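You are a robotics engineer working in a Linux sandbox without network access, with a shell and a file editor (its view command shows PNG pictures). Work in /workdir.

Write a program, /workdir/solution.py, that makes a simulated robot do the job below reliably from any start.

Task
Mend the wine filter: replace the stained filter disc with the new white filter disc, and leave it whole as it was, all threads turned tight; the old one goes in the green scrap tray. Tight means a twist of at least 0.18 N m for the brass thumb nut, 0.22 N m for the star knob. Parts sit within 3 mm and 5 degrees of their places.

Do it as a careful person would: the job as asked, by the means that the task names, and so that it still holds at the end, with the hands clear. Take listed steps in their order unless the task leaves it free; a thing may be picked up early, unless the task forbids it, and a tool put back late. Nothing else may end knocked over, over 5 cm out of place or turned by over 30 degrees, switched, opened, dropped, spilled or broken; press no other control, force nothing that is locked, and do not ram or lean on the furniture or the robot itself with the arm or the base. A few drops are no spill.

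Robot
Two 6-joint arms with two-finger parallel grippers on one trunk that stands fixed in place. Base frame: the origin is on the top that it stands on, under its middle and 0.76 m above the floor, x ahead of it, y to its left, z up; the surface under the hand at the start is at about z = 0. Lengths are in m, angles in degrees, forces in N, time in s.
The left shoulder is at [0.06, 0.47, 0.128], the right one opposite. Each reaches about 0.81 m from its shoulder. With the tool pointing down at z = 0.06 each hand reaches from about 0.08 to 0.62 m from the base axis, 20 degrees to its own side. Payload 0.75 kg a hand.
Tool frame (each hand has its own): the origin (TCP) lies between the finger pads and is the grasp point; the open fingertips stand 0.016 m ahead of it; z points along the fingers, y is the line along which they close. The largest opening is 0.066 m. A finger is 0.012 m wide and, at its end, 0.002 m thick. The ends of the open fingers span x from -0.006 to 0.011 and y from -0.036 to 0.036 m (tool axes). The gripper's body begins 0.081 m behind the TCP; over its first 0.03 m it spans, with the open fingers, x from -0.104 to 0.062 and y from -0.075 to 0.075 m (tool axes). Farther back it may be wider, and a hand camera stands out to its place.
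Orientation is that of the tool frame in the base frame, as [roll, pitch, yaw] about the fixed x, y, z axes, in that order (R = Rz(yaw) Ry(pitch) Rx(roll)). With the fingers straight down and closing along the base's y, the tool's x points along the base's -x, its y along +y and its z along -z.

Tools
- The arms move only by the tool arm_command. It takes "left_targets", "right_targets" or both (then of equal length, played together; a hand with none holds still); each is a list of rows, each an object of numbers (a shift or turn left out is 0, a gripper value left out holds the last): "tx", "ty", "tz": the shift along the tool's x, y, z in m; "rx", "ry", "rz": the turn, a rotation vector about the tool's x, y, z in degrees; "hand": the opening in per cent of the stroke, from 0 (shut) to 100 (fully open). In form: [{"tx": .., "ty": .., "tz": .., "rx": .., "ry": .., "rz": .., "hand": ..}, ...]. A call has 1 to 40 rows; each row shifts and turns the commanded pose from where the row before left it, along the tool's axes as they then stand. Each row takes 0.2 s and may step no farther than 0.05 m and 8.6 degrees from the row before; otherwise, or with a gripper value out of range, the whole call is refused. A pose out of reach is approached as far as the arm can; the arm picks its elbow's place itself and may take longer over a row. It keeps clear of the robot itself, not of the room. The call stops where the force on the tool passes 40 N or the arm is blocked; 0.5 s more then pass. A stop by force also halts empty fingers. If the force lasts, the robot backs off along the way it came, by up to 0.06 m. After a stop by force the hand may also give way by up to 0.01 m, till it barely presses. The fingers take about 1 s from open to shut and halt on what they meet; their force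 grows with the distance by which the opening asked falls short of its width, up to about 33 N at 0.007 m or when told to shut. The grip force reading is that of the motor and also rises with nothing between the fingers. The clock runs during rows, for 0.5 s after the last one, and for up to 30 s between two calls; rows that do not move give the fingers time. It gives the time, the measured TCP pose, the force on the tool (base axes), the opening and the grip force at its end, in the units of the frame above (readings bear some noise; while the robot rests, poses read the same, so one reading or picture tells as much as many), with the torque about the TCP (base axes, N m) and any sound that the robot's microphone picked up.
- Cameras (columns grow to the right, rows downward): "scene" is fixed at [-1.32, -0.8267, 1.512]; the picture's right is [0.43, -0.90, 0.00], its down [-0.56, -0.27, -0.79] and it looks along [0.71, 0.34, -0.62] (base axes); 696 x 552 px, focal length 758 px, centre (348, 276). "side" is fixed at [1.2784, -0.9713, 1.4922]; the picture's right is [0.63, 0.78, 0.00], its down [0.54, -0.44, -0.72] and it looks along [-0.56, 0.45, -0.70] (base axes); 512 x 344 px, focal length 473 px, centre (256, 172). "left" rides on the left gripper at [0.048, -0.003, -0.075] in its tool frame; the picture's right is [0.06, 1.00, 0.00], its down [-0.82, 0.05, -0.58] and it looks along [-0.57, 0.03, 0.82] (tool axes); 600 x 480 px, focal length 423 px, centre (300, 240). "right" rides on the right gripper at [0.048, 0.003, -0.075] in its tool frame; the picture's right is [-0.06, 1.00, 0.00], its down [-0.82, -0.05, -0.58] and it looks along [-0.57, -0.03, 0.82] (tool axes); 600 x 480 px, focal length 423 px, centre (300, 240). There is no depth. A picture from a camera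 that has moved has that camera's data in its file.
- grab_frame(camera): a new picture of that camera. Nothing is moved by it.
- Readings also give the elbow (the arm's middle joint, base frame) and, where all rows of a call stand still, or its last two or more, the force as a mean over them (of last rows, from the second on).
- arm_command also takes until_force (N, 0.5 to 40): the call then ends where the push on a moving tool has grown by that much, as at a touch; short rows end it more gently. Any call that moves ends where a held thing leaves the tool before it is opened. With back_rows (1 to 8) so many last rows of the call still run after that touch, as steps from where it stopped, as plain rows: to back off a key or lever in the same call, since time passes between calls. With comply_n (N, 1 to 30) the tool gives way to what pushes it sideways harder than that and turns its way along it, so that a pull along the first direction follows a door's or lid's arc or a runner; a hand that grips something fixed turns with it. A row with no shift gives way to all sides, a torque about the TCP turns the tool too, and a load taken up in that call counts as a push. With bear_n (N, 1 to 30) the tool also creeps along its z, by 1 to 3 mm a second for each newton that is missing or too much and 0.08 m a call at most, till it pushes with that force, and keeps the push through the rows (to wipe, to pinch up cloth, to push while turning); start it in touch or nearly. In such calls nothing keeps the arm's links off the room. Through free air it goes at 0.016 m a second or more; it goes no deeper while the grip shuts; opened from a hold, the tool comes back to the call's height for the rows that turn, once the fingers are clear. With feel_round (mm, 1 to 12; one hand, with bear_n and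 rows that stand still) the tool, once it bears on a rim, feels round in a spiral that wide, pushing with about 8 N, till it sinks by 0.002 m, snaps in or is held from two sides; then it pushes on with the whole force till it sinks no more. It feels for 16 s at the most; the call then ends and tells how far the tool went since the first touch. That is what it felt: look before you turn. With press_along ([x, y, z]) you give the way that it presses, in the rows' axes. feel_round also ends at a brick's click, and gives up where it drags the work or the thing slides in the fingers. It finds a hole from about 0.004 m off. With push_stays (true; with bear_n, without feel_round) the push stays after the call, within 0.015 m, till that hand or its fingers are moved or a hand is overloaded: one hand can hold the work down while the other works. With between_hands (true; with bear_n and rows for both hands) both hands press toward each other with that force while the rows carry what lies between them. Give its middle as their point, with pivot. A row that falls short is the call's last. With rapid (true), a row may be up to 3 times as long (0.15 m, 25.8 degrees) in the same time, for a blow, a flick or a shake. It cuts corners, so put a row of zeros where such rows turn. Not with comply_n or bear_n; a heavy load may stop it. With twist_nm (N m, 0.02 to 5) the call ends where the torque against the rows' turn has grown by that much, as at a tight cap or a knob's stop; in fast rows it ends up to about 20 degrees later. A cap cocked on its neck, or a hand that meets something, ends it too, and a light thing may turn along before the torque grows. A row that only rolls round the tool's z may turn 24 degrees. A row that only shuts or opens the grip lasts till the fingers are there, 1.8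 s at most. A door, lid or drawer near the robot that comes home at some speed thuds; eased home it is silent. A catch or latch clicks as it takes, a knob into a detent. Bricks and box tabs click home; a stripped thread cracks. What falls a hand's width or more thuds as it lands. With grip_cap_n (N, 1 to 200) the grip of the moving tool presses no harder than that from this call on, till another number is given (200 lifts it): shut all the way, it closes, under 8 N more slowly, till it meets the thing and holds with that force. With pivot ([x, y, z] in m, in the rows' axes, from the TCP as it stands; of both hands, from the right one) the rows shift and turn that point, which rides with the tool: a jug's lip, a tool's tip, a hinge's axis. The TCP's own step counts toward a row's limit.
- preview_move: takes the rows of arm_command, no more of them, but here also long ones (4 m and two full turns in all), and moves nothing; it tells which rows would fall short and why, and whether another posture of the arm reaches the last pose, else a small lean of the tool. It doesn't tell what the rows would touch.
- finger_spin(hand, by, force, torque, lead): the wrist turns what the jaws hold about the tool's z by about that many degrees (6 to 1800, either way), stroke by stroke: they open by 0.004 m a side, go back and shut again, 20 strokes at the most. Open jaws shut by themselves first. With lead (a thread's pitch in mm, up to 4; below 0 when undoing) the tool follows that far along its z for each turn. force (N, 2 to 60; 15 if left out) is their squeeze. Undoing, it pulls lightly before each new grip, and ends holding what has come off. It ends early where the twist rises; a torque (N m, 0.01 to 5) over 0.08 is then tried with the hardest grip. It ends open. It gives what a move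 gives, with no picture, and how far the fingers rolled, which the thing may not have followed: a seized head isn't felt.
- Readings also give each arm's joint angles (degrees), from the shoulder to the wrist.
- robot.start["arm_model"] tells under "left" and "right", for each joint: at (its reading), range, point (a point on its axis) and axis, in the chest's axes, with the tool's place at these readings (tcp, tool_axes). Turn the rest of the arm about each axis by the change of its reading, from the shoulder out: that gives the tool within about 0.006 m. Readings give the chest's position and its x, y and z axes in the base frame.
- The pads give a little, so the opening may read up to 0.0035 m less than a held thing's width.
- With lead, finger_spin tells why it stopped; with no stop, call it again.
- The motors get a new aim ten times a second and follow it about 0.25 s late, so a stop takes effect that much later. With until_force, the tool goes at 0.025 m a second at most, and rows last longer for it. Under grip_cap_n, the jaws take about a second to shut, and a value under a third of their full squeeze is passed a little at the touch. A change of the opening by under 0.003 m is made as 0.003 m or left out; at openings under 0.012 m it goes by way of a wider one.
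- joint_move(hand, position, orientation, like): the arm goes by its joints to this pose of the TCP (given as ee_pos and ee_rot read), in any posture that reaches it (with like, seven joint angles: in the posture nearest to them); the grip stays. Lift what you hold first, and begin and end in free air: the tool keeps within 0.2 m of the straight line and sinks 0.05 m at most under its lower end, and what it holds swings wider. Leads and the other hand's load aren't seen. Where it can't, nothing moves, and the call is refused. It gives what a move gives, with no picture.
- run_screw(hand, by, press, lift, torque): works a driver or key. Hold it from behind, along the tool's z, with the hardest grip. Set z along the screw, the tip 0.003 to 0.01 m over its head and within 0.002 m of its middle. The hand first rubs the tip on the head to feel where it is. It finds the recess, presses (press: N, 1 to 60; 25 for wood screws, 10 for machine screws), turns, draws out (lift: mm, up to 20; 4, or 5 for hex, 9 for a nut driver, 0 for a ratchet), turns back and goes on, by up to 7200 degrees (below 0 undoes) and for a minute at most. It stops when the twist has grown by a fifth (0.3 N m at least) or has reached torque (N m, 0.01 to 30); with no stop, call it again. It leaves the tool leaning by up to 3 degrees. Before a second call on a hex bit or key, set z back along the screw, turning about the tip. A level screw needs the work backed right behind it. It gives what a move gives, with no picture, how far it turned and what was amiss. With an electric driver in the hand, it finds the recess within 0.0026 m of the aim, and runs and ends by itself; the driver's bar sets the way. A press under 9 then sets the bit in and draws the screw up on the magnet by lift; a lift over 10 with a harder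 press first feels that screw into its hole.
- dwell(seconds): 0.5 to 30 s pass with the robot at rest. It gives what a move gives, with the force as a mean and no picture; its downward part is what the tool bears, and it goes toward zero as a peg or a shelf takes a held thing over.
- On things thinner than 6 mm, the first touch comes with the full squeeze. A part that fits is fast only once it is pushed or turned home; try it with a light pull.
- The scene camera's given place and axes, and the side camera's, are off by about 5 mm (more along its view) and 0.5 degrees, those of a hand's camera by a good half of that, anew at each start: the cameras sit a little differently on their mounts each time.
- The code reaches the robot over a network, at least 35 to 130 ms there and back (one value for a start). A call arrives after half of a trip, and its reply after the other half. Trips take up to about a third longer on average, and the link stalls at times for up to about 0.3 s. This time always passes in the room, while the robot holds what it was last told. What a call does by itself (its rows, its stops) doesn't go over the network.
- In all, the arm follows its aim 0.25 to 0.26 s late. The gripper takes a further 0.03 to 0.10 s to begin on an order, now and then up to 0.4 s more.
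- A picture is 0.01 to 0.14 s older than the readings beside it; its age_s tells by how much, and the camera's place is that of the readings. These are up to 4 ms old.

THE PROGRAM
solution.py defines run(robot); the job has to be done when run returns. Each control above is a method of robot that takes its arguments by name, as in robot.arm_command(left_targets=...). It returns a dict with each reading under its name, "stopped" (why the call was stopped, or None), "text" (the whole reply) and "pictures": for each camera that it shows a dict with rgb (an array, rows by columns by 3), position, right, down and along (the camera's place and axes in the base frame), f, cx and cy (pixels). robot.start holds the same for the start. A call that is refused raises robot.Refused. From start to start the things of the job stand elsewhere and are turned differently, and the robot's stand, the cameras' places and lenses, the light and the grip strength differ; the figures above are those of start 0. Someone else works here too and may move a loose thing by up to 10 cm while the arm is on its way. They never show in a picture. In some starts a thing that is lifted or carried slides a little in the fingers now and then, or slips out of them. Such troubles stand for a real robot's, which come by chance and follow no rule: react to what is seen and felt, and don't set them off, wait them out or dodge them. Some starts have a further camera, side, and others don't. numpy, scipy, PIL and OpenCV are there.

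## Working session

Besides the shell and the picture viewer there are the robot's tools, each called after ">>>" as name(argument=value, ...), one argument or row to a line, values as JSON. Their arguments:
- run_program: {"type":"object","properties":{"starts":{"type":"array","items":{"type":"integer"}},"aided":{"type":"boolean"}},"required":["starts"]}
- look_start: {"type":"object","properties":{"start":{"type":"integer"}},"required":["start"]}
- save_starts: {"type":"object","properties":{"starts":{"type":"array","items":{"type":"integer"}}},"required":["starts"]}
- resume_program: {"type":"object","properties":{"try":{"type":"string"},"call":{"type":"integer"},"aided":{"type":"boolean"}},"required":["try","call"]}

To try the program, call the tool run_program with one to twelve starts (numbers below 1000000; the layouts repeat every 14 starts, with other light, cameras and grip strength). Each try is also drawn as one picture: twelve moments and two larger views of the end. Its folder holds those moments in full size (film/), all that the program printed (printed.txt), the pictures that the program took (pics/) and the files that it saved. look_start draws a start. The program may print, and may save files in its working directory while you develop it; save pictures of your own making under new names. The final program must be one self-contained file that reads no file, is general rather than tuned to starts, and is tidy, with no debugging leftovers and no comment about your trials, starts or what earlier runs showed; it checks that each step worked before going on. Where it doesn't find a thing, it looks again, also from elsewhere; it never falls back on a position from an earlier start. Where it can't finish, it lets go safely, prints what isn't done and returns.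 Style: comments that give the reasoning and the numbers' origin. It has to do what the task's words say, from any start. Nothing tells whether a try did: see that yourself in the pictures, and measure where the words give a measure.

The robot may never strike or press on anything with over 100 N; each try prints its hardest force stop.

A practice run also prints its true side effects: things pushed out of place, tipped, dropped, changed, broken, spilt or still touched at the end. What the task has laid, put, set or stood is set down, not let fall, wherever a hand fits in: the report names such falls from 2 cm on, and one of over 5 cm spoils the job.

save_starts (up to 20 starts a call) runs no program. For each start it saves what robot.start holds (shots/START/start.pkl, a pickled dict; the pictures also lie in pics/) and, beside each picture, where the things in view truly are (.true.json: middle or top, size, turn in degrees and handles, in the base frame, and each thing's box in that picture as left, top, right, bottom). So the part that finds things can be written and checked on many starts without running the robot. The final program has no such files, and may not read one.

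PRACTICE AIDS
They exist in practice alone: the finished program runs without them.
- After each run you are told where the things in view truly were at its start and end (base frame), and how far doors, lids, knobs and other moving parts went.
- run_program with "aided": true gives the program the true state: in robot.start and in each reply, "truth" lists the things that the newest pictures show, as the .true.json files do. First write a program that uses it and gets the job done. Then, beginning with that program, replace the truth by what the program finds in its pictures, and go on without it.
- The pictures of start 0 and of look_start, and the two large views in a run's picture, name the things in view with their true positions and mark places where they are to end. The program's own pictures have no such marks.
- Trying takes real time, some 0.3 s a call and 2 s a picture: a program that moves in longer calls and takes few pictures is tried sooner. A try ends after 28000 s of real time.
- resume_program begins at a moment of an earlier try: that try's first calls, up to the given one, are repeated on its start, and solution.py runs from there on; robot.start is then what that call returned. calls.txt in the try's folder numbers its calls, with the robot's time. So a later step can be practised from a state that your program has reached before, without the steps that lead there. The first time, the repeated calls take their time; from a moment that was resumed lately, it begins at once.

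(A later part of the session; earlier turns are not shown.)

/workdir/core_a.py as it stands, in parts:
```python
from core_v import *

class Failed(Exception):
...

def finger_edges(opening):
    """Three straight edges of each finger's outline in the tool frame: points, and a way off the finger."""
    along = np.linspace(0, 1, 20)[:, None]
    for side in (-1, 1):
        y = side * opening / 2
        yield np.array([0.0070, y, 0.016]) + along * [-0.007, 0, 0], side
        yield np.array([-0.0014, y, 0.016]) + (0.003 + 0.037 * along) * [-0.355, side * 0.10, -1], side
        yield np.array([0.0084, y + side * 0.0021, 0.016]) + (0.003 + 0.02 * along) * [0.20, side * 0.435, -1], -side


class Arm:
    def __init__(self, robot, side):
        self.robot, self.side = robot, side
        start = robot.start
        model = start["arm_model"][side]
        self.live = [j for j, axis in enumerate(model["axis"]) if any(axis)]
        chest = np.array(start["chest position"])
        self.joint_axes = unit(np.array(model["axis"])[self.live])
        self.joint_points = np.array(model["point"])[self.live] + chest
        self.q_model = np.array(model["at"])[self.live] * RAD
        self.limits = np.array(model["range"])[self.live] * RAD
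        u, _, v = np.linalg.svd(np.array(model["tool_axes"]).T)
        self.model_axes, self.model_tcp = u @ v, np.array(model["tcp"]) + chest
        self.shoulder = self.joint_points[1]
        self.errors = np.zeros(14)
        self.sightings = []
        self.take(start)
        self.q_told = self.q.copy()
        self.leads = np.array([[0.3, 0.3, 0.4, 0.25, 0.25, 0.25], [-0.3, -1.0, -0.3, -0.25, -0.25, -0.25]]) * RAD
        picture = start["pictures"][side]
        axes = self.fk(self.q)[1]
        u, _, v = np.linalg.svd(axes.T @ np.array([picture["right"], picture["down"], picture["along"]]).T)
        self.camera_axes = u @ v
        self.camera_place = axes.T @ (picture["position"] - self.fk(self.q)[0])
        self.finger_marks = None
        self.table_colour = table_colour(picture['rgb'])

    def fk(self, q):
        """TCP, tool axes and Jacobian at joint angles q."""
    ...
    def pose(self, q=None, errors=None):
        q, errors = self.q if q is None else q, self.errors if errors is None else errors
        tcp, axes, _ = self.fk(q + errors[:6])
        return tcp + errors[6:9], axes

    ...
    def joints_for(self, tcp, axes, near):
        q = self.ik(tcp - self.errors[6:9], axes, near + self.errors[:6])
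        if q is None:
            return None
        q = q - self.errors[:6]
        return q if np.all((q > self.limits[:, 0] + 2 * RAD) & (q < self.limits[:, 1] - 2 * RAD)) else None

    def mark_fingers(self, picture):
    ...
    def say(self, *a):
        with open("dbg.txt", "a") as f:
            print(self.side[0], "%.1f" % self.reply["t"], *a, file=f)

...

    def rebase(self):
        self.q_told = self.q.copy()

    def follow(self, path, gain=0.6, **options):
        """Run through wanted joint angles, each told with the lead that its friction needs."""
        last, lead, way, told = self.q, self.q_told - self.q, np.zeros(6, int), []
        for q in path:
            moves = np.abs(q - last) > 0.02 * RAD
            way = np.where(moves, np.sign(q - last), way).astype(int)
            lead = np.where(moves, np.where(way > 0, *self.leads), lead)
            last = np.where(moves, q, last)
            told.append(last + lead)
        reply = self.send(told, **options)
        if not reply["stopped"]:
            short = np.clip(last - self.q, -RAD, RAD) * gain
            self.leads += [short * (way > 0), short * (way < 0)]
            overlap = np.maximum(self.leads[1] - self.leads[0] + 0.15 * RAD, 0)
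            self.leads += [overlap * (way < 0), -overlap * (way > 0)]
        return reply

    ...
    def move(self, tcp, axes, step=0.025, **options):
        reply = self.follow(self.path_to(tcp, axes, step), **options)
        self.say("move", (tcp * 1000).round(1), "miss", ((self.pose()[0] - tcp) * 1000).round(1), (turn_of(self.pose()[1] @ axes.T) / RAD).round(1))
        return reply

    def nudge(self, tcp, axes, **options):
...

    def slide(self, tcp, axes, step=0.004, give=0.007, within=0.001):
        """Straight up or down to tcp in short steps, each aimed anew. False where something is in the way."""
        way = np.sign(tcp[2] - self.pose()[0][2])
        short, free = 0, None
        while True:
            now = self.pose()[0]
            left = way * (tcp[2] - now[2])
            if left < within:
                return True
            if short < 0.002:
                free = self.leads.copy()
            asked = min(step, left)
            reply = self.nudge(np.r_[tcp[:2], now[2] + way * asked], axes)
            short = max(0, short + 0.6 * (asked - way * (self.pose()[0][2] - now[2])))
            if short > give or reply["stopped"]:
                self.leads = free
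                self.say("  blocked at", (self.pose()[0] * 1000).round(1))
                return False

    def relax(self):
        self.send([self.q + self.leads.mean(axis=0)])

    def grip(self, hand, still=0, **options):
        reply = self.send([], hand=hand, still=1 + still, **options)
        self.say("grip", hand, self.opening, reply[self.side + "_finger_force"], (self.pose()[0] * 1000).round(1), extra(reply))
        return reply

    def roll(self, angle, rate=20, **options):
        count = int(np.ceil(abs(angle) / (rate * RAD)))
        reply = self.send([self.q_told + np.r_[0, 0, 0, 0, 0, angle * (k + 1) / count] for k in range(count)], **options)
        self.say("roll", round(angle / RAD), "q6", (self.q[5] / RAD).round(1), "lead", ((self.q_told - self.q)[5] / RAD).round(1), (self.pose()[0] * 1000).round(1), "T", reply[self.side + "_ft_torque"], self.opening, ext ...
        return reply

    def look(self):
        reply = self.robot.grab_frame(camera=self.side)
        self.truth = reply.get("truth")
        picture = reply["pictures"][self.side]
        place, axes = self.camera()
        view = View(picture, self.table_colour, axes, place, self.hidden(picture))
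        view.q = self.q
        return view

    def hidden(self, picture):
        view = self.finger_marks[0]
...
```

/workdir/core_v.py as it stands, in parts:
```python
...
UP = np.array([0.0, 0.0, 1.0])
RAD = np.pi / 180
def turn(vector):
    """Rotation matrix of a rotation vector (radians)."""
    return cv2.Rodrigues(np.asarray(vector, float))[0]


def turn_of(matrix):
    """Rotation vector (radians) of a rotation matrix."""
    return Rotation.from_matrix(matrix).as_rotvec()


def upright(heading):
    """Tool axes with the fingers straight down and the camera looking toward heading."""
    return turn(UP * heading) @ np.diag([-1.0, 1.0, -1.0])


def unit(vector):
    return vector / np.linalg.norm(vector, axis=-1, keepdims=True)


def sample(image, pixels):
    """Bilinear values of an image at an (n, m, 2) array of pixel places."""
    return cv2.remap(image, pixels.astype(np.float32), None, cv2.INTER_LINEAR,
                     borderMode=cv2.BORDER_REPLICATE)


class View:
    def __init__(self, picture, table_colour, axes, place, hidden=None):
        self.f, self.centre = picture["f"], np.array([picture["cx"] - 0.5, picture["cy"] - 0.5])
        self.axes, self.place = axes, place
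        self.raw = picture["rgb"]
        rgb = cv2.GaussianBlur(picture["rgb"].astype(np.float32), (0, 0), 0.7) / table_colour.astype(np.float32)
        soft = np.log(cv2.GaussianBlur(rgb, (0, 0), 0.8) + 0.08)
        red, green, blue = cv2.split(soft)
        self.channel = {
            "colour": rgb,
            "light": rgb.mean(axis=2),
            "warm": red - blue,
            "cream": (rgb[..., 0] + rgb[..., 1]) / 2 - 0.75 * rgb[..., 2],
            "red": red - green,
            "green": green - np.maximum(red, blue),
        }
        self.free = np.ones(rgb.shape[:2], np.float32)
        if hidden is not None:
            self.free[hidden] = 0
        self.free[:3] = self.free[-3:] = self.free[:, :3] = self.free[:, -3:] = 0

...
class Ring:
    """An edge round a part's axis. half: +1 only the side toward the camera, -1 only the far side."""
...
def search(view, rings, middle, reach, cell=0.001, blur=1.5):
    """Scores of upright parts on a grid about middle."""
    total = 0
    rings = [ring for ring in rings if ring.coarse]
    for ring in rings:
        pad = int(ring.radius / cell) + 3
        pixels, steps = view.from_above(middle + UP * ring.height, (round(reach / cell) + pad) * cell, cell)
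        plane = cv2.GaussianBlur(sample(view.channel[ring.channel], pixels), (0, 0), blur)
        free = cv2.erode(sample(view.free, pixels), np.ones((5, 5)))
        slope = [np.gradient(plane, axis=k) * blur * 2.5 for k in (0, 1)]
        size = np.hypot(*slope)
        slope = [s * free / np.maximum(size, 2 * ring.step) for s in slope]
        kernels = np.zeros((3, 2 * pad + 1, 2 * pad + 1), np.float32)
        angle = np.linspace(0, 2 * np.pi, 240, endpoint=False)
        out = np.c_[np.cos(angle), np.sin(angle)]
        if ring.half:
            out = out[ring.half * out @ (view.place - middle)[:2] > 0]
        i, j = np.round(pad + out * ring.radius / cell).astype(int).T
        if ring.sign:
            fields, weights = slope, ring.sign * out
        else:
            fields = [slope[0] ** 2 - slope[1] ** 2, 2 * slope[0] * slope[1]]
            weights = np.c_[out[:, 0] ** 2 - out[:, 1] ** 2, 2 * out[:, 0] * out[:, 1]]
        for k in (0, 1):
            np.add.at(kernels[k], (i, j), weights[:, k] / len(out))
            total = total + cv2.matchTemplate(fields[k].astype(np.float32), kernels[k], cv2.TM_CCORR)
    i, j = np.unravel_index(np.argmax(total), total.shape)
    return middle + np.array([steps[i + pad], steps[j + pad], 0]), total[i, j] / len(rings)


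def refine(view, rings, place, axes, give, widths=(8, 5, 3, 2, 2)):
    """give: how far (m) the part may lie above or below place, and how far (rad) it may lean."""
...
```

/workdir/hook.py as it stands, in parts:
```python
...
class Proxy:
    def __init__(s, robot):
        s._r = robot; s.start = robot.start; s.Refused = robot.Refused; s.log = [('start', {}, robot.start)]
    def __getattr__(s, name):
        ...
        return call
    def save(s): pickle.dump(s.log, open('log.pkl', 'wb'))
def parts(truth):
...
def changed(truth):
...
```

View /workdir/v/a.png

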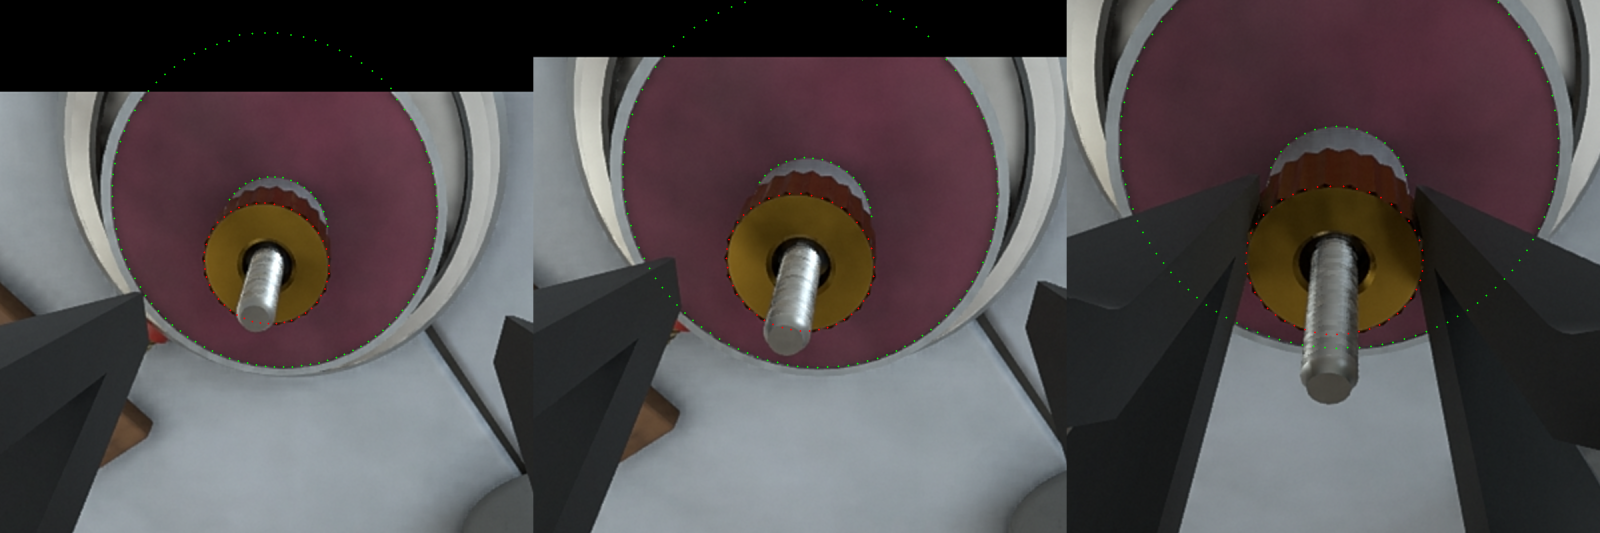

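```bash
cd /workdir && python3 - <<'E'
s=open('core_v.py').read()
s=s.replace('''            "red": red - green,
''','''            "red": red - green,
            "yellow": green - blue,
''')
open('core_v.py','w').write(s)
s=open('core_a.py').read()
a=s.index("    def rebase(self):"); b=s.index("    def follow(")
s=s[:a]+'''    def rebase(self):
        self.q_told = self.q.copy()

    def jump(self, q):
        tcp, axes, _ = self.fk(q + self.leads.mean(axis=0))
        like = np.zeros(7)
        like[self.live] = q / RAD
        self.take(self.robot.joint_move(hand=self.side, position=tcp.tolist(), like=like.tolist(),
                                        orientation=Rotation.from_matrix(axes).as_euler("xyz", degrees=True).tolist()))
        self.q_told = q + self.leads.mean(axis=0)

    def heading(self):
        axes = self.pose()[1]
        return np.arctan2(-axes[1, 0], -axes[0, 0])

    def bearing(self, place):
        return np.arctan2(*(place - self.shoulder)[1::-1])

'''+s[b:]
s=s.replace("np.array([[0.3, 0.3, 0.4, 0.25, 0.25, 0.25], [-0.3, -1.0, -0.3, -0.25, -0.25, -0.25]]) * RAD","np.array([[0.3, -0.3, 0.0, 0.2, 0.3, 0.3], [-0.3, -1.8, -1.1, -0.2, -0.3, -0.3]]) * RAD")
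s=s.replace("def slide(self, tcp, axes, step=0.004, give=0.007, within=0.001):","def slide(self, tcp, axes, step=0.004, give=0.007, within=0.001, play=0.0):")
s=s.replace("reply = self.nudge(np.r_[tcp[:2], now[2] + way * asked], axes)","reply = self.nudge(np.r_[tcp[:2] + np.clip((now - tcp)[:2], -play, play), now[2] + way * asked], axes)")
s=s.replace('''    def relax(self):''','''    def settle(self, tcp, axes, within=0.0006):
        for _ in range(8):
            now, now_axes = self.pose()
            if np.all(np.abs((now - tcp) @ now_axes) < [within, 1.5 * within, 0.0015]):
                return
            self.nudge(tcp, axes)
        self.say("  UNSETTLED")

    def relax(self):''')
s=s.replace('''        view.q = self.q
''','''        view.q = self.q
        self.robot.views.append((tag, self.side, len(self.robot.log) - 1, self.q.copy(), self.errors.copy(), self.opening))
        self.say('#', tag, len(self.robot.log) - 1, changed(self.truth))
''').replace("def look(self):","def look(self, tag=''):").replace("from core_v import *","from core_v import *\nfrom hook import changed")
a=s.index("DISC = "); b=s.index("def finger_edges")
s=s[:a]+s[b:]
open('core_a.py','w').write(s)
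s=open('hook.py').read()
s=s.replace("s._r = robot;","s._r = robot; s.views = [];").replace("def save(s): pickle.dump(s.log, open('log.pkl', 'wb'))","def save(s): pickle.dump(s.log, open('log.pkl', 'wb')); pickle.dump(s.views, open('views.pkl', 'wb'))")
open('hook.py','w').write(s)
E
cat > parts.py <<'E'
from core_a import *


class Part:
    def __init__(self, name, height, seat, width, rings, turns=0, phases=(0,)):
        self.name, self.height, self.seat, self.width = name, height, seat, width
        self.rings, self.turns, self.phases = rings, turns, phases


def disc_rings(channel):
    return [Ring(0.0475, -0.0166, channel, -1, -1, coarse=True), Ring(0.0475, -0.0157, channel, -1, 1, coarse=True),
            Ring(0.015, 0, channel, 1, -1, coarse=True), Ring(0.015, -0.0166, channel, 1, 1, coarse=True),
            Ring(0.05, -0.0157, "colour", 0, -1)]


NEW = Part("new disc", 0.028, 0.090, 0.0286, disc_rings("cream"))
OLD = Part("stained disc", 0.028, 0.090, 0.0286, disc_rings("red"))
NUT = Part("thumb nut", 0.015, 0.105, 0.0286, [Ring(0.0153, 0, "yellow", -1, step=0.1, coarse=True)], 3)
DOME = Part("dome", 0.096, 0.126, 0.0351,
            [Ring(0.0181, 0, "colour", 0, step=0.02, coarse=True), Ring(0.0068, 0, "colour", 0, step=0.02, coarse=True),
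             Ring(0.0181, -0.0134, "colour", 0, 1, step=0.02)])
KNOB = Part("star knob", 0.027, 0.153, 0.0394,
            [Ring(0.0197, -0.002, "light", 1, -1, step=0.08, coarse=True, lobes=0.00175),
             Ring(0.0193, -0.0134, "light", 1, 1, step=0.05, coarse=True, lobes=0.00175)], 6, (0, 15, 30, 45))
E
cat > job.py <<'E'
from parts import *
from hook import *
ORBIT=True
GRIP=0.004
def find(arm,view,part,guess,reach,give=0.001):
    place,score=search(view,part.rings,guess,reach,0.001 if reach<0.05 else 0.002)
    place,axes,share,hits=max((refine(view,part.rings,place,turn(UP*a*RAD),(give,0.002)) for a in part.phases),key=lambda r:r[3])
    arm.say('find',part.name,(place*1000).round(1),'d',((place-guess)*1000).round(1),'score %.2f share %.2f hits %d'%(score,share,hits),'ph %.0f'%((turn_of(axes)[2]-arm.heading())/RAD%60))
    return place
def held(arm,part):
    view=arm.look('held '+part.name); tcp,A=arm.pose(); guess=tcp+A[:,2]*GRIP
    place,axes,share,hits=max((refine(view,part.rings,guess,turn(UP*a*RAD),(0.003,0.05),(14,10,6,3,2,2)) for a in part.phases),key=lambda r:r[3])
    off=(place-tcp)@A; ax=axes[:,2]@A
    arm.say('held',part.name,(off*1000).round(1),(ax[:2]/RAD).round(1),'share %.2f hits %d'%(share,hits))
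    return off,ax
def go(arm,tcp,q6,step=0.025):
    if abs(q6-arm.q[5])>60*RAD: arm.roll(q6-arm.q[5])
    A=upright(arm.bearing(tcp)+q6); arm.move(tcp,A,step); return A
def orbit(arm,top,tag):
    if not ORBIT: return
    for a in (135,45,-45,-135):
        go(arm,top+UP*0.04,a*RAD); arm.look('orbit '+tag)
def take(arm,part,top,q6,tag):
    A=go(arm,top+UP*0.06,q6); top=find(arm,arm.look('hover '+tag),part,top,0.03)
    orbit(arm,top,tag)
    A=go(arm,top+UP*0.035,q6); arm.slide(top+UP*0.02,A,step=0.006)
    return seize(arm,part,top,A,tag)
def seize(arm,part,top,A,tag):
    top=find(arm,arm.look('near '+tag),part,top,0.01)
    arm.slide(top+UP*GRIP,A); arm.settle(top+UP*GRIP,A); arm.say('ready',((arm.pose()[0]-top)@A*1000).round(1)); arm.grip(0); return top
def press(arm,depth):
    tcp,A=arm.pose(); arm.follow([arm.joints_for(tcp-UP*depth,A,arm.q)],gain=0)
def regrip(arm,part,q6):
    top=arm.pose()[0]-UP*GRIP
    arm.relax(); arm.grip(100); arm.roll(q6-arm.q[5]); A=upright(arm.heading()); arm.nudge(top+UP*0.016,A)
    return seize(arm,part,top,A,'regrip')
def unscrew(arm,part):
    turned=0
    while turned<(part.turns+4)*2*np.pi:
        press(arm,0.004); angle=165*RAD-arm.q[5]; turned+=angle
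        if arm.roll(angle,15)['stopped']: raise Failed('stop')
        if turned>part.turns*np.pi and arm.slide(arm.pose()[0]+UP*0.008,upright(arm.heading()),give=0.005,play=0.001): arm.say('OFF after',turned/2/np.pi); return
        regrip(arm,part,-165*RAD)
    raise Failed('not off')
def screw_on(arm,part):
    for k in range(12):
        press(arm,0.006)
        r=arm.roll(-165*RAD-arm.q[5],12,twist_nm=0.1)
        arm.look('turned')
        if r['stopped']: break
        if k==0: arm.say('pull',arm.slide(arm.pose()[0]+UP*0.008,upright(arm.heading()),give=0.005,play=0.001))
        regrip(arm,part,165*RAD)
    regrip(arm,part,90*RAD); press(arm,0.006)
    for k in range(14):
        arm.roll(-3*RAD); arm.look('tight')
    arm.relax(); arm.grip(100)
def park(arm,part,spot):
    z=arm.pose()[0][2]; A=go(arm,np.r_[spot[:2],z],0); off,ax=held(arm,part)
    tcp=spot+UP*(part.height+off[2]); arm.move(tcp+UP*0.02,A)
    arm.slide(tcp-UP*0.01,A,give=0.004); arm.relax(); arm.say('down at',((arm.pose()[0]-tcp)*1000).round(1)); arm.grip(100)
    top=np.r_[arm.pose()[0][:2],spot[2]+part.height]; arm.move(top+UP*0.05,A); arm.look('parked'); arm.move(np.r_[spot[:2],0.2],A); return top
def fit(arm,part,foot,q6,rest):
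    z=foot[2]+0.134+0.012+part.height+GRIP
    A=upright(arm.heading()); arm.move(np.r_[arm.pose()[0][:2],z],A); back=unit((arm.shoulder-foot)*[1,1,0])
    go(arm,np.r_[(foot+back*0.1)[:2],z],0); arm.look('side '+part.name)
    A=go(arm,np.r_[foot[:2],z],q6); off,ax=held(arm,part)
    tcp=foot+UP*rest-A@off
    arm.slide(np.r_[tcp[:2],z-0.008],A); arm.look('over '+part.name); arm.slide(np.r_[tcp[:2],z-0.016],A)
    ok=arm.slide(tcp-UP*0.008,A,give=0.005,play=0.001); arm.say('FIT',part.name,ok,((arm.pose()[0]-tcp)*1000).round(1)); arm.look('fitted '+part.name)
def calibrate(arm,part,c,views):
    for dx,dy,z in views:
        h=np.arctan2(-dy,-dx); arm.move(np.r_[c[0]+dx,c[1]+dy,z],upright(h)); v=arm.look('cal')
        c0,sc=search(v,part.rings,c,0.06,0.002); c1,ax,q,n=refine(v,part.rings,c0,np.eye(3),(0.02,0.2),(14,10,6,3,2,2))
        arm.sightings.append((arm.q,'new',(c1-v.place)@v.axes,ax[:,2]@v.axes)); c=arm.calibrate()['new']; arm.say('cal',sc,q,n,c,arm.errors[:6]/RAD)
    return c
def run0(robot):
    T={t['name']:np.array(t.get('centre',[0,0,0])) for t in robot.start['truth']}
    L,Rr=Arm(robot,'left'),Arm(robot,'right')
    for a in (L,Rr): a.say(a.mark_fingers(robot.start['pictures'][a.side])); a.jump(a.q)
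    Rr.move(np.array([0.2,-0.35,0.3]),upright(0))
    b=T['disc board']*[1,1,0]+[0,0,0.042]
    new=calibrate(L,NEW,b,[(-0.08,0,0.25),(0,0.09,0.2),(-0.05,0.04,0.12),(-0.1,-0.03,0.2),(0.06,-0.08,0.2),(-0.02,-0.15,0.22),(-0.025,-0.2,0.2)])
    f=T['star knob']*[1,1,0]+new-b; z0=f[2]
    def on(part): return f+UP*part.seat
    f[:2]=take(L,KNOB,on(KNOB),-160*RAD,'knob')[:2]; unscrew(L,KNOB); f[:2]=L.pose()[0][:2]
    L.move(L.pose()[0]+UP*0.012,upright(L.heading()))
    knob=park(L,KNOB,f+[0.16,0.08,0])
    f[:2]=take(L,DOME,on(DOME),0,'dome')[:2]; A=upright(L.heading())
    L.slide(f+UP*0.15,A,play=0.001); L.move(f+UP*0.19,A,0.01); back=unit((L.shoulder-f)*[1,1,0])
    L.move(f+UP*0.245+back*0.02,A,0.015)
    dome=park(L,DOME,f+[0.175,0.2,0])
    go(L,f+UP*0.2,0); f[:2]=take(L,NUT,on(NUT),-160*RAD,'nut')[:2]; unscrew(L,NUT); f[:2]=L.pose()[0][:2]
    L.slide(f+UP*0.165,upright(L.heading()),step=0.006,play=0.001)
    nut=park(L,NUT,f+[0.16,0.31,0])
    go(L,f+UP*0.2,0); f[:2]=take(L,OLD,on(OLD),0,'old')[:2]; A=upright(L.heading())
    L.slide(f+UP*0.13,A,play=0.001); L.slide(f+UP*0.178,A,step=0.008,play=0.001)
    park(L,OLD,f+[-0.125,0.17,0])
    go(L,f+UP*0.2,0); f[:2]=find(L,L.look('bare'),NEW,f+UP*0.062,0.02)[:2]; orbit(L,f+UP*0.12,'bare'); go(L,f+UP*0.2,0)
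    go(L,np.r_[new[:2],0.2],0); take(L,NEW,new,0,'new'); fit(L,NEW,f,0,NEW.seat); L.relax(); L.grip(100); L.move(f+UP*0.2,upright(L.heading()))
    go(L,np.r_[nut[:2],0.2],0); take(L,NUT,nut,0,'nut parked'); fit(L,NUT,f,160*RAD,NUT.seat+0.004); screw_on(L,NUT); f[:2]=L.pose()[0][:2]; L.move(f+UP*0.2,upright(L.heading()))
    go(L,np.r_[dome[:2],0.2],0); take(L,DOME,dome,0,'dome parked'); fit(L,DOME,f,0,DOME.seat); L.relax(); L.grip(100); L.move(f+UP*0.2,upright(L.heading()))
    go(L,np.r_[knob[:2],0.2],0); take(L,KNOB,knob,0,'knob parked'); fit(L,KNOB,f,160*RAD,KNOB.seat+0.0075); screw_on(L,KNOB); L.move(f+UP*0.22,upright(L.heading())); L.look('end')
def run(robot):
    robot=Proxy(robot)
    try: run0(robot)
    finally: robot.save()
E
cat > solution.py <<'E'
import sys
sys.path.insert(0,'/workdir')
from job import run
E
cat > dg.sh <<'E'
#!/bin/bash
# dg.sh RUN [from-pattern] [to-pattern]
f=$(ls -d /workdir/runs/$1* | head -1)/dbg.txt
awk -v a="${2:-.}" -v b="${3:-ZZZZ}" '$0~a{p=1} p{print} p&&$0~b{exit}' $f | tr -s ' ' | sed 's/\[ /[/g; s/ \]/]/g; s/\[\]$//'
E
chmod +x dg.sh; python3 -c "import job"
```

```text
(no output)
```

>>> run_program(
  starts=[1],
  aided=true,
)

```text
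start 1: the program crashed; ended at 206 s after 144 calls; force stops 0; side effects: none; picture: runs/018_start1/film.png
truly, at the start (base frame, m): white filter disc middle [0.245, -0.007, 0.048], turned -90.0 degrees; white filter disc middle [0.27, 0.208, 0.028], turned -90.0 degrees; filter dome middle [0.245, -0.007, 0.078], turned -90.0 degrees; brass thumb nut middle [0.245, -0.007, 0.097], turned -90.0 degrees; star knob middle [0.245, -0.007, 0.14], turned -90.0 degrees; stained filter disc middle [0.245, -0.007, 0.076], turned -90.0 degrees; green scrap tray top [0.314, -0.229, 0.004], turned -102.0 degrees; wine filter base middle [0.245, -0.007, 0.067], turned -90.0 degrees; disc board middle [0.27, 0.208, 0.015], turned -90.0 degrees; scrap tray middle [0.314, -0.229, 0.014], turned -102.0 degrees; glass middle [0.603, 0.15, 0.045], turned -170.0 degrees; water carafe middle [0.61, 0.278, 0.105], turned 180.0 degrees
truly, at the end (base frame, m): white filter disc middle [0.245, -0.007, 0.048], turned -90.0 degrees; white filter disc middle [0.27, 0.208, 0.028], turned -90.0 degrees; filter dome middle [0.245, -0.007, 0.078], turned -90.0 degrees; brass thumb nut middle [0.245, -0.007, 0.097], turned -90.0 degrees; star knob middle [0.406, 0.071, 0.014], turned -94.0 degrees; stained filter disc middle [0.245, -0.007, 0.076], turned -90.0 degrees; green scrap tray top [0.314, -0.229, 0.004], turned -102.0 degrees; wine filter base middle [0.245, -0.007, 0.067], turned -90.0 degrees; disc board middle [0.27, 0.208, 0.015], turned -90.0 degrees; scrap tray middle [0.314, -0.229, 0.014], turned -102.0 degrees; wine filter leaflet middle [0.54, -0.415, 0.133], turned -89.0 degrees; glass middle [0.603, 0.15, 0.045], turned -170.0 degrees
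Traceback (most recent call last):
  File "/workdir/job.py", line 105, in run
    try: run0(robot)
         ~~~~^^^^^^^
  File "/workdir/job.py", line 88, in run0
    f[:2]=take(L,DOME,on(DOME),0,'dome')[:2]; A=upright(L.heading())
          ~~~~^^^^^^^^^^^^^^^^^^^^^^^^^^
  File "/workdir/job.py", line 24, in take
    A=go(arm,top+UP*0.06,q6); top=find(arm,arm.look('hover '+tag),part,top,0.03)
                                  ~~~~^^^^^^^^^^^^^^^^^^^^^^^^^^^^^^^^^^^^^^^^^^
  File "/workdir/job.py", line 6, in find
    place,score=search(view,part.rings,guess,reach,0.001 if reach<0.05 else 0.002)
                ~~~~~~^^^^^^^^^^^^^^^^^^^^^^^^^^^^^^^^^^^^^^^^^^^^^^^^^^^^^^^^^^^^
  File "/workdir/core_v.py", line 109, in search
    slope = [s * free / np.maximum(size, 2 * ring.step) for s in slope]
             ~~^~~~~~
ValueError: operands could not be broadcast together with shapes (103,103,3) (103,103)
```

```bash
cd /workdir && python3 - <<'E'
s=open('core_v.py').read()
old=s[s.index("        plane = cv2.GaussianBlur(sample(view.channel[ring.channel], pixels)"):s.index("        kernels = np.zeros")]
new='''        plane = np.atleast_3d(cv2.GaussianBlur(sample(view.channel[ring.channel], pixels), (0, 0), blur))
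        free = cv2.erode(sample(view.free, pixels), np.ones((5, 5)))
        slope = np.array(np.gradient(plane, axis=(0, 1))) * blur * 2.5
        size = np.sqrt((slope ** 2).sum(axis=0).mean(axis=2))
        slope *= (free / np.maximum(size, 2 * ring.step))[..., None]
'''
s=s.replace(old,new).replace("fields[k].astype(np.float32)","fields[k].mean(axis=2).astype(np.float32)")
open('core_v.py','w').write(s)
E
./dg.sh 018 'hover knob' | grep -v -e nudge -e 'grip 100' -e 'near regrip' -e orbit| cut -c1-120
```

```text
l 30.6 # hover knob 20 
l 30.6 find star knob [251.9 -12.2 152.5] d [1.9 -0.2 0.4] score 0.95 share 0.84 hits 49 ph 19
l 34.8 roll 300 q6 134.0 lead 0.5 [250.3 -12.6 211.] T [-0.1, 0.05, -0.13] 0.0659 
l 35.8 move [251.9 -12.2 192.5] miss [-1.1 -2.9 -10.9] [0.9 0.4 -0.2]
l 37.6 roll -85 q6 44.8 lead -0.3 [250.6 -13.9 181.8] T [0.07, -0.03, 0.11] 0.0659 
l 38.6 move [251.9 -12.2 192.5] miss [-1. -0.9 -4.7] [0.5 0.2 -0.1]
l 40.4 roll -85 q6 -45.0 lead -0.5 [252.3 -13.3 193.] T [-0.13, -0.04, 0.07] 0.0659 
l 41.5 move [251.9 -12.2 192.5] miss [1.3 -0.1 -2.8] [0.1 0.1 -0.1]
l 43.3 roll -85 q6 -135.1 lead -0.2 [253.5 -12.2 188.5] T [0.12, -0.03, 0.17] 0.0659 
l 44.2 move [251.9 -12.2 192.5] miss [2.1 0.1 0.1] [-0.1 -0.1 -0.2]
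l 45.9 move [251.9 -12.2 187.5] miss [-0.5 0.7 -2.1] [-0.1 -0.2 0.3]
l 49.6 # near knob 38 
l 49.6 find star knob [252. -13.1 152.6] d [0.1 -0.8 0.1] score 0.93 share 0.82 hits 47 ph 18
l 52.6 ready [-0.3 0.2 -4.]
l 54.2 grip 0 0.0386 32.5 [252.1 -12.9 155.9] 
l 60.5 roll 330 q6 164.3 lead 0.6 [251.7 -13. 156.6] T [-0.2, -0.51, -0.22] 0.0386 
l 66.8 roll -329 q6 -164.8 lead -0.2 [251. -11.6 156.6] T [-0.16, -0.01, 0.08] 0.0656 
l 67.7 find star knob [252.1 -13.2 153.5] d [0.3 -0.2 0.8] score 0.92 share 0.76 hits 44 ph 47
l 70.8 ready [-0.3 -0.3 -4.8]
l 72.4 grip 0 0.0386 33.0 [251.8 -12.7 155.5] 
l 78.8 roll 330 q6 164.4 lead 0.7 [251.5 -12.5 156.2] T [0.03, -0.14, -0.15] 0.0386 
l 85.0 roll -330 q6 -164.9 lead -0.2 [251.3 -12.3 156.] T [-0.02, -0.02, 0.14] 0.0659 
l 86.0 find star knob [251.6 -12.6 153.5] d [0.2 -0. 1.3] score 0.93 share 0.60 hits 35 ph 16
l 91.0 ready [0.1 0.2 -2.7]
l 92.7 grip 0 0.0386 33.1 [251.9 -12.3 155.8] 
l 99.0 roll 330 q6 164.6 lead 0.5 [251.7 -12.4 156.4] T [0.16, -0.4, -0.14] 0.0383 
l 105.2 roll -330 q6 -164.6 lead -0.4 [251.9 -13.8 156.7] T [0.11, 0.03, 0.14] 0.0659 
l 106.2 find star knob [250.5 -12.3 153.2] d [-1.2 0.1 0.8] score 0.91 share 0.52 hits 30 ph 45
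l 110.2 ready [-0.6 -0.1 -2.9]
l 111.8 grip 0 0.0383 33.0 [250.1 -10.7 156.1] 
l 118.1 roll 330 q6 164.5 lead 0.5 [251.2 -10.1 157.] T [0.22, -0.41, -0.14] 0.0383 
l 120.9 blocked at [251.1 -9.9 157.2]
l 127.2 roll -330 q6 -164.6 lead -0.4 [250.8 -10.2 157.] T [0.07, 0.06, 0.12] 0.0659 
l 128.2 find star knob [250.9 -12. 154.5] d [-0.2 -2.1 1.3] score 0.92 share 0.45 hits 26 ph 15
l 132.1 ready [0.2 0. -3.9]
l 133.9 grip 0 0.0383 32.7 [251.3 -12. 158.6] 
l 140.0 roll 330 q6 164.2 lead 0.8 [251.4 -11.8 159.3] T [0.22, -0.38, -0.15] 0.0383 
l 142.8 blocked at [251.5 -10.8 159.8]
l 149.1 roll -330 q6 -164.4 lead -0.5 [250.9 -10.4 159.1] T [-0.12, -0.08, 0.11] 0.0659 
l 150.1 find star knob [251.3 -12.7 156.8] d [-0.1 -1.9 1.] score 0.94 share 0.64 hits 38 ph 44
l 153.1 ready [-0.1 0. -3.]
l 154.7 grip 0 0.0383 32.7 [251.6 -12.6 160.2] 
l 160.8 roll 330 q6 164.2 lead 0.7 [251.3 -12.8 160.9] T [-0.16, -0.64, -0.2] 0.0383 
l 163.7 blocked at [251.4 -12.9 160.9]
l 170.1 roll -330 q6 -164.4 lead -0.6 [251.6 -12.5 159.8] T [-0.02, -0.02, 0.11] 0.0659 
l 171.1 find star knob [251.5 -12.4 158.] d [0.2 0.5 1.1] score 0.92 share 0.60 hits 35 ph 14
l 173.1 ready [-0.3 -0.6 -2.6]
l 174.7 grip 0 0.0386 33.0 [251.3 -11.8 157.6] 
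l 180.8 roll 330 q6 164.6 lead 0.2 [251.5 -11.3 158.4] T [0.1, 0.03, -0.06] 0.0386 
l 183.7 OFF after 6.41662845016956
l 184.6 move [252.4 -11.2 180.6] miss [0.7 0.7 1.1] [-0.2 0.1 0.2]
l 187.2 roll -165 q6 0.0 lead -0.4 [253.1 -11.4 182.1] T [0.14, -0.01, 0.14] 0.0383 
l 189.5 move [412.4 68.8 181.7] miss [1.1 1.5 1.6] [0.1 0.1 0.]
l 189.5 # held star knob 129 knob (408, 74, 168) t3 y-94.0
l 189.5 held star knob [0.6 -0.1 2.5] [-0.8 -0.4] share 0.91 hits 39
l 191.6 move [412.4 68.8 48.6] miss [-0.2 0.5 -0.1] [0.1 0.1 0.6]
l 198.3 blocked at [412.9 67.5 29.2]
l 199.3 down at [0.8 -1.6 0.8]
l 201.6 move [412.9 67.6 76.1] miss [-2.1 2.8 -0.3] [0.4 0.3 0.2]
l 201.6 # parked 141 knob (406, 71, 14) t0 y-94.0
l 203.4 move [412.4 68.8 200.] miss [-0.2 -0.5 -1.] [-0.1 -0. -0.3]
l 205.8 move [252.4 -11.2 185.1] miss [0.1 -2.7 1.2] [-0.6 -0.1 -0.2]
l 205.8 # hover dome 144 
```

>>> run_program(
  starts=[1],
  aided=true,
)

```text
start 1: the program crashed; ended at 760 s after 620 calls; force stops 0; side effects: none; picture: runs/019_start1/film.png
truly, at the start (base frame, m): white filter disc middle [0.245, -0.007, 0.048], turned -90.0 degrees; white filter disc middle [0.27, 0.208, 0.028], turned -90.0 degrees; filter dome middle [0.245, -0.007, 0.078], turned -90.0 degrees; brass thumb nut middle [0.245, -0.007, 0.097], turned -90.0 degrees; star knob middle [0.245, -0.007, 0.14], turned -90.0 degrees; stained filter disc middle [0.245, -0.007, 0.076], turned -90.0 degrees; green scrap tray top [0.314, -0.229, 0.004], turned -102.0 degrees; wine filter base middle [0.245, -0.007, 0.067], turned -90.0 degrees; disc board middle [0.27, 0.208, 0.015], turned -90.0 degrees; scrap tray middle [0.314, -0.229, 0.014], turned -102.0 degrees; glass middle [0.603,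 0.15, 0.045], turned -170.0 degrees; water carafe middle [0.61, 0.278, 0.105], turned 180.0 degrees
truly, at the end (base frame, m): white filter disc middle [0.245, -0.006, 0.048], turned -92.0 degrees; white filter disc middle [0.245, -0.006, 0.076], turned -150.0 degrees; filter dome middle [0.332, 0.105, 0.056], turned -87.0 degrees; brass thumb nut middle [0.245, -0.006, 0.103], turned 154.0 degrees; star knob middle [0.531, -0.001, 0.014], turned -116.0 degrees; stained filter disc middle [0.121, 0.166, 0.014], turned -99.0 degrees; green scrap tray top [0.314, -0.229, 0.004], turned -102.0 degrees; wine filter base middle [0.245, -0.006, 0.067], turned -90.0 degrees; disc board middle [0.269, 0.21, 0.015], turned -90.0 degrees; scrap tray middle [0.314, -0.229, 0.014], turned -102.0 degrees; wine filter leaflet middle [0.54, -0.415, 0.133], turned -89.0 degrees
Traceback (most recent call last):
  File "/workdir/job.py", line 105, in run
    try: run0(robot)
         ~~~~^^^^^^^
  File "/workdir/job.py", line 101, in run0
    go(L,np.r_[dome[:2],0.2],0); take(L,DOME,dome,0,'dome parked'); fit(L,DOME,f,0,DOME.seat); L.relax(); L.grip(100); L.move(f+UP*0.2,upright(L.heading()))
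                                                                    ~~~^^^^^^^^^^^^^^^^^^^^^^
  File "/workdir/job.py", line 66, in fit
    A=go(arm,np.r_[foot[:2],z],q6); off,ax=held(arm,part)
  File "/workdir/job.py", line 18, in go
    A=upright(arm.bearing(tcp)+q6); arm.move(tcp,A,step); return A
                                    ~~~~~~~~^^^^^^^^^^^^
  File "/workdir/core_a.py", line 216, in move
    reply = self.follow(self.path_to(tcp, axes, step), **options)
                        ~~~~~~~~~~~~^^^^^^^^^^^^^^^^^
  File "/workdir/core_a.py", line 211, in path_to
    raise Failed("out of reach")
core_a.Failed: out of reach
```

```bash
cd /workdir && ./dg.sh 019 'hover dome' 'hover new' | grep -v -e nudge -e 'grip 100' -e 'near regrip [0-9]* $' -e 'orbit [a-z]* [0-9]* $' -e ' move ' -e 'roll -[0-9]* q6' -e 'roll [0-9]\{2,3\} q6 [0-9]\{1,2\}\.' -e ready| cut -c1-150
```

```text
l 205.0 # hover dome 146 
l 205.0 find dome [251.9 -12.5 124.2] d [2.2 0.2 -0.7] score 0.70 share 0.96 hits 107 ph 16
l 207.4 roll 140 q6 134.8 lead 0.3 [248.1 -14.5 186.2] T [-0.13, 0.01, -0.16] 0.0659 
l 219.3 roll 140 q6 -0.8 lead 0.4 [250.5 -10.5 165.3] T [-0.15, -0.06, -0.13] 0.0659 
l 224.0 # near dome 165 
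l 224.0 find dome [251.9 -12.6 123.7] d [0. -0.1 -0.4] score 0.59 share 0.86 hits 95 ph 8
l 231.3 grip 0 0.0348 33.1 [250.8 -11.9 127.9] 
l 244.2 REBASE stopped in row 9 (left hand): the held thing left the tool; the commanded pose is now the measured one ['heard: thud', 'stopped in row 
l 244.2 # held dome 183 white (270, 209, 28) t0 y-90.0; dome (337, 111, 56) t8 y-86.0; knob (531, -1, 14) t180 y-116.0
l 244.2 held dome [0. -0. 4.] [-0.5 0.1] share 0.00 hits 0
l 248.1 blocked at [427.1 187.4 128.9]
l 249.0 down at [0.2 -0.2 30.6]
l 251.6 # parked 190 white (245, -7, 48) t0 y-90.0
l 259.4 # hover nut 195 
l 259.4 find thumb nut [251.7 -12.5 104.1] d [-0.2 0.1 0.3] score 0.99 share 0.91 hits 41 ph 54
l 263.4 roll 300 q6 134.5 lead 0.2 [251.9 -11.9 176.3] T [-0.13, 0.04, -0.15] 0.0659 
l 276.4 # near nut 211 
l 276.4 find thumb nut [252. -12.8 104.1] d [0.3 -0.3 -0.] score 0.91 share 0.82 hits 37 ph 50
l 283.5 grip 0 0.0289 33.2 [252. -12.2 106.8] 
l 289.8 roll 330 q6 164.7 lead 0.2 [251.9 -12.4 107.7] T [0.09, 0.09, -0.14] 0.0286 
l 297.2 # near regrip 225 nut (245, -7, 99) t0 y-123.0
l 297.2 find thumb nut [251.5 -12.5 104.5] d [-0.4 -0.2 0.8] score 0.90 share 0.60 hits 27 ph 4
l 301.5 grip 0 0.0286 33.4 [251. -11.4 106.5] 
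l 307.6 roll 330 q6 164.2 lead 0.4 [251.6 -11.5 107.6] T [0.29, 0.15, -0.11] 0.0286 
l 310.5 blocked at [251.3 -10.6 108.]
l 317.6 # near regrip 239 white (245, -6, 48) t0 y-90.0; white (270, 209, 28) t0 y-90.0; nut (245, -6, 101) t0 y-155.0; stained (245, -6, 76) t0 y-90.
l 317.6 find thumb nut [250.9 -11.3 104.6] d [-0.4 -0.7 0.6] score 0.90 share 0.47 hits 21 ph 15
l 322.9 grip 0 0.0286 33.3 [251.2 -10.9 108.4] 
l 329.2 roll 330 q6 164.8 lead 0.1 [251.5 -10.8 109.5] T [-0.1, 0.05, -0.14] 0.0286 
l 332.1 blocked at [251.4 -10.9 109.4]
l 339.2 # near regrip 254 nut (245, -6, 102) t0 y175.0
l 339.2 find thumb nut [251. -11.3 106.] d [-0.4 -0.4 0.6] score 0.90 share 0.40 hits 18 ph 15
l 344.7 grip 0 0.0286 33.1 [251. -10.9 110.] 
l 351.0 roll 330 q6 164.4 lead 0.4 [251.2 -10.9 111.6] T [0.2, 0.07, -0.14] 0.0286 
l 353.8 blocked at [251.3 -11.1 111.5]
l 361.2 # near regrip 269 nut (245, -6, 104) t0 y145.0
l 361.2 find thumb nut [251. -11.1 108.2] d [-0.3 0.1 0.7] score 0.90 share 0.36 hits 16 ph 5
l 368.4 grip 0 0.0286 32.8 [250.6 -10.3 109.9] 
l 374.7 roll 330 q6 164.5 lead 0.4 [251.3 -10.5 111.1] T [-0.07, -0.1, -0.18] 0.0286 
l 377.6 blocked at [251.3 -10.6 111.]
l 385.1 # near regrip 286 nut (245, -6, 105) t0 y116.0
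l 385.1 find thumb nut [250.3 -11. 107.6] d [-0.9 -0.4 0.6] score 0.92 share 0.29 hits 13 ph 10
l 396.0 grip 0 0.0286 33.3 [250.8 -11. 112.1] 
l 402.3 roll 330 q6 164.8 lead 0.1 [251.2 -10.6 113.2] T [0.31, 0.18, -0.08] 0.0286 
l 405.2 blocked at [251. -10.5 113.3]
l 412.4 # near regrip 307 nut (245, -6, 107) t0 y86.0
l 412.4 find thumb nut [250.5 -10.8 109.9] d [-0.6 -0.4 0.7] score 0.93 share 0.31 hits 14 ph 16
l 417.7 grip 0 0.0286 32.8 [251. -11.1 114.] 
l 423.8 roll 330 q6 164.8 lead 0.0 [251.5 -10.9 114.7] T [-0.07, -0.02, -0.12] 0.0286 
l 426.7 OFF after 6.418361696092888
l 439.5 # held thumb nut 327 nut (402, 304, 156) t1 y-72.0
l 439.5 held thumb nut [-0. 0.2 1.9] [0.5 -0.6] share 0.72 hits 21
l 448.2 blocked at [411.1 298.5 16.5]
l 449.2 down at [-0.2 -1.4 0.8]
l 451.5 # parked 339 nut (405, 301, 8) t0 y-72.0
l 458.5 # hover old 343 
l 458.5 find stained disc [251.7 -11.7 87.9] d [0.7 -0.7 -1.] score 0.83 share 0.70 hits 132 ph 17
l 461.0 roll 140 q6 134.7 lead -0.1 [250. -12.8 144.4] T [0.0, -0.1, -0.11] 0.0656 
l 472.6 roll 140 q6 -0.7 lead 0.1 [252.2 -13.1 124.3] T [-0.08, -0.1, -0.13] 0.0656 
l 475.5 # near old 360 
l 475.5 find stained disc [251.8 -11.6 87.8] d [0.1 0.1 -0.1] score 0.74 share 0.65 hits 110 ph 8
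l 482.6 grip 0 0.0286 33.0 [252.5 -11.7 91.8] 
l 500.4 # held stained disc 385 stained (121, 167, 165) t0 y-98.0
l 500.4 held stained disc [0.2 0.2 3.7] [-0.7 0.1] share 0.79 hits 106
l 510.0 blocked at [127.2 158.9 29.8]
l 511.0 down at [0.3 0.6 -0.9]
l 513.5 # parked 398 stained (121, 166, 14) t0 y-99.0
l 517.9 # bare 401 
l 517.9 find new disc [252.2 -11.8 60.7] d [0.4 -0.2 -0.2] score 0.77 share 0.64 hits 115 ph 36
l 520.4 roll 140 q6 134.8 lead 0.2 [253.4 -11.6 198.3] T [0.08, 0.0, -0.09] 0.0656 
l 532.2 roll 140 q6 -0.7 lead 0.1 [251.1 -10.6 159.3] T [-0.08, -0.06, -0.14] 0.0656 
l 537.7 # hover new 418 
```

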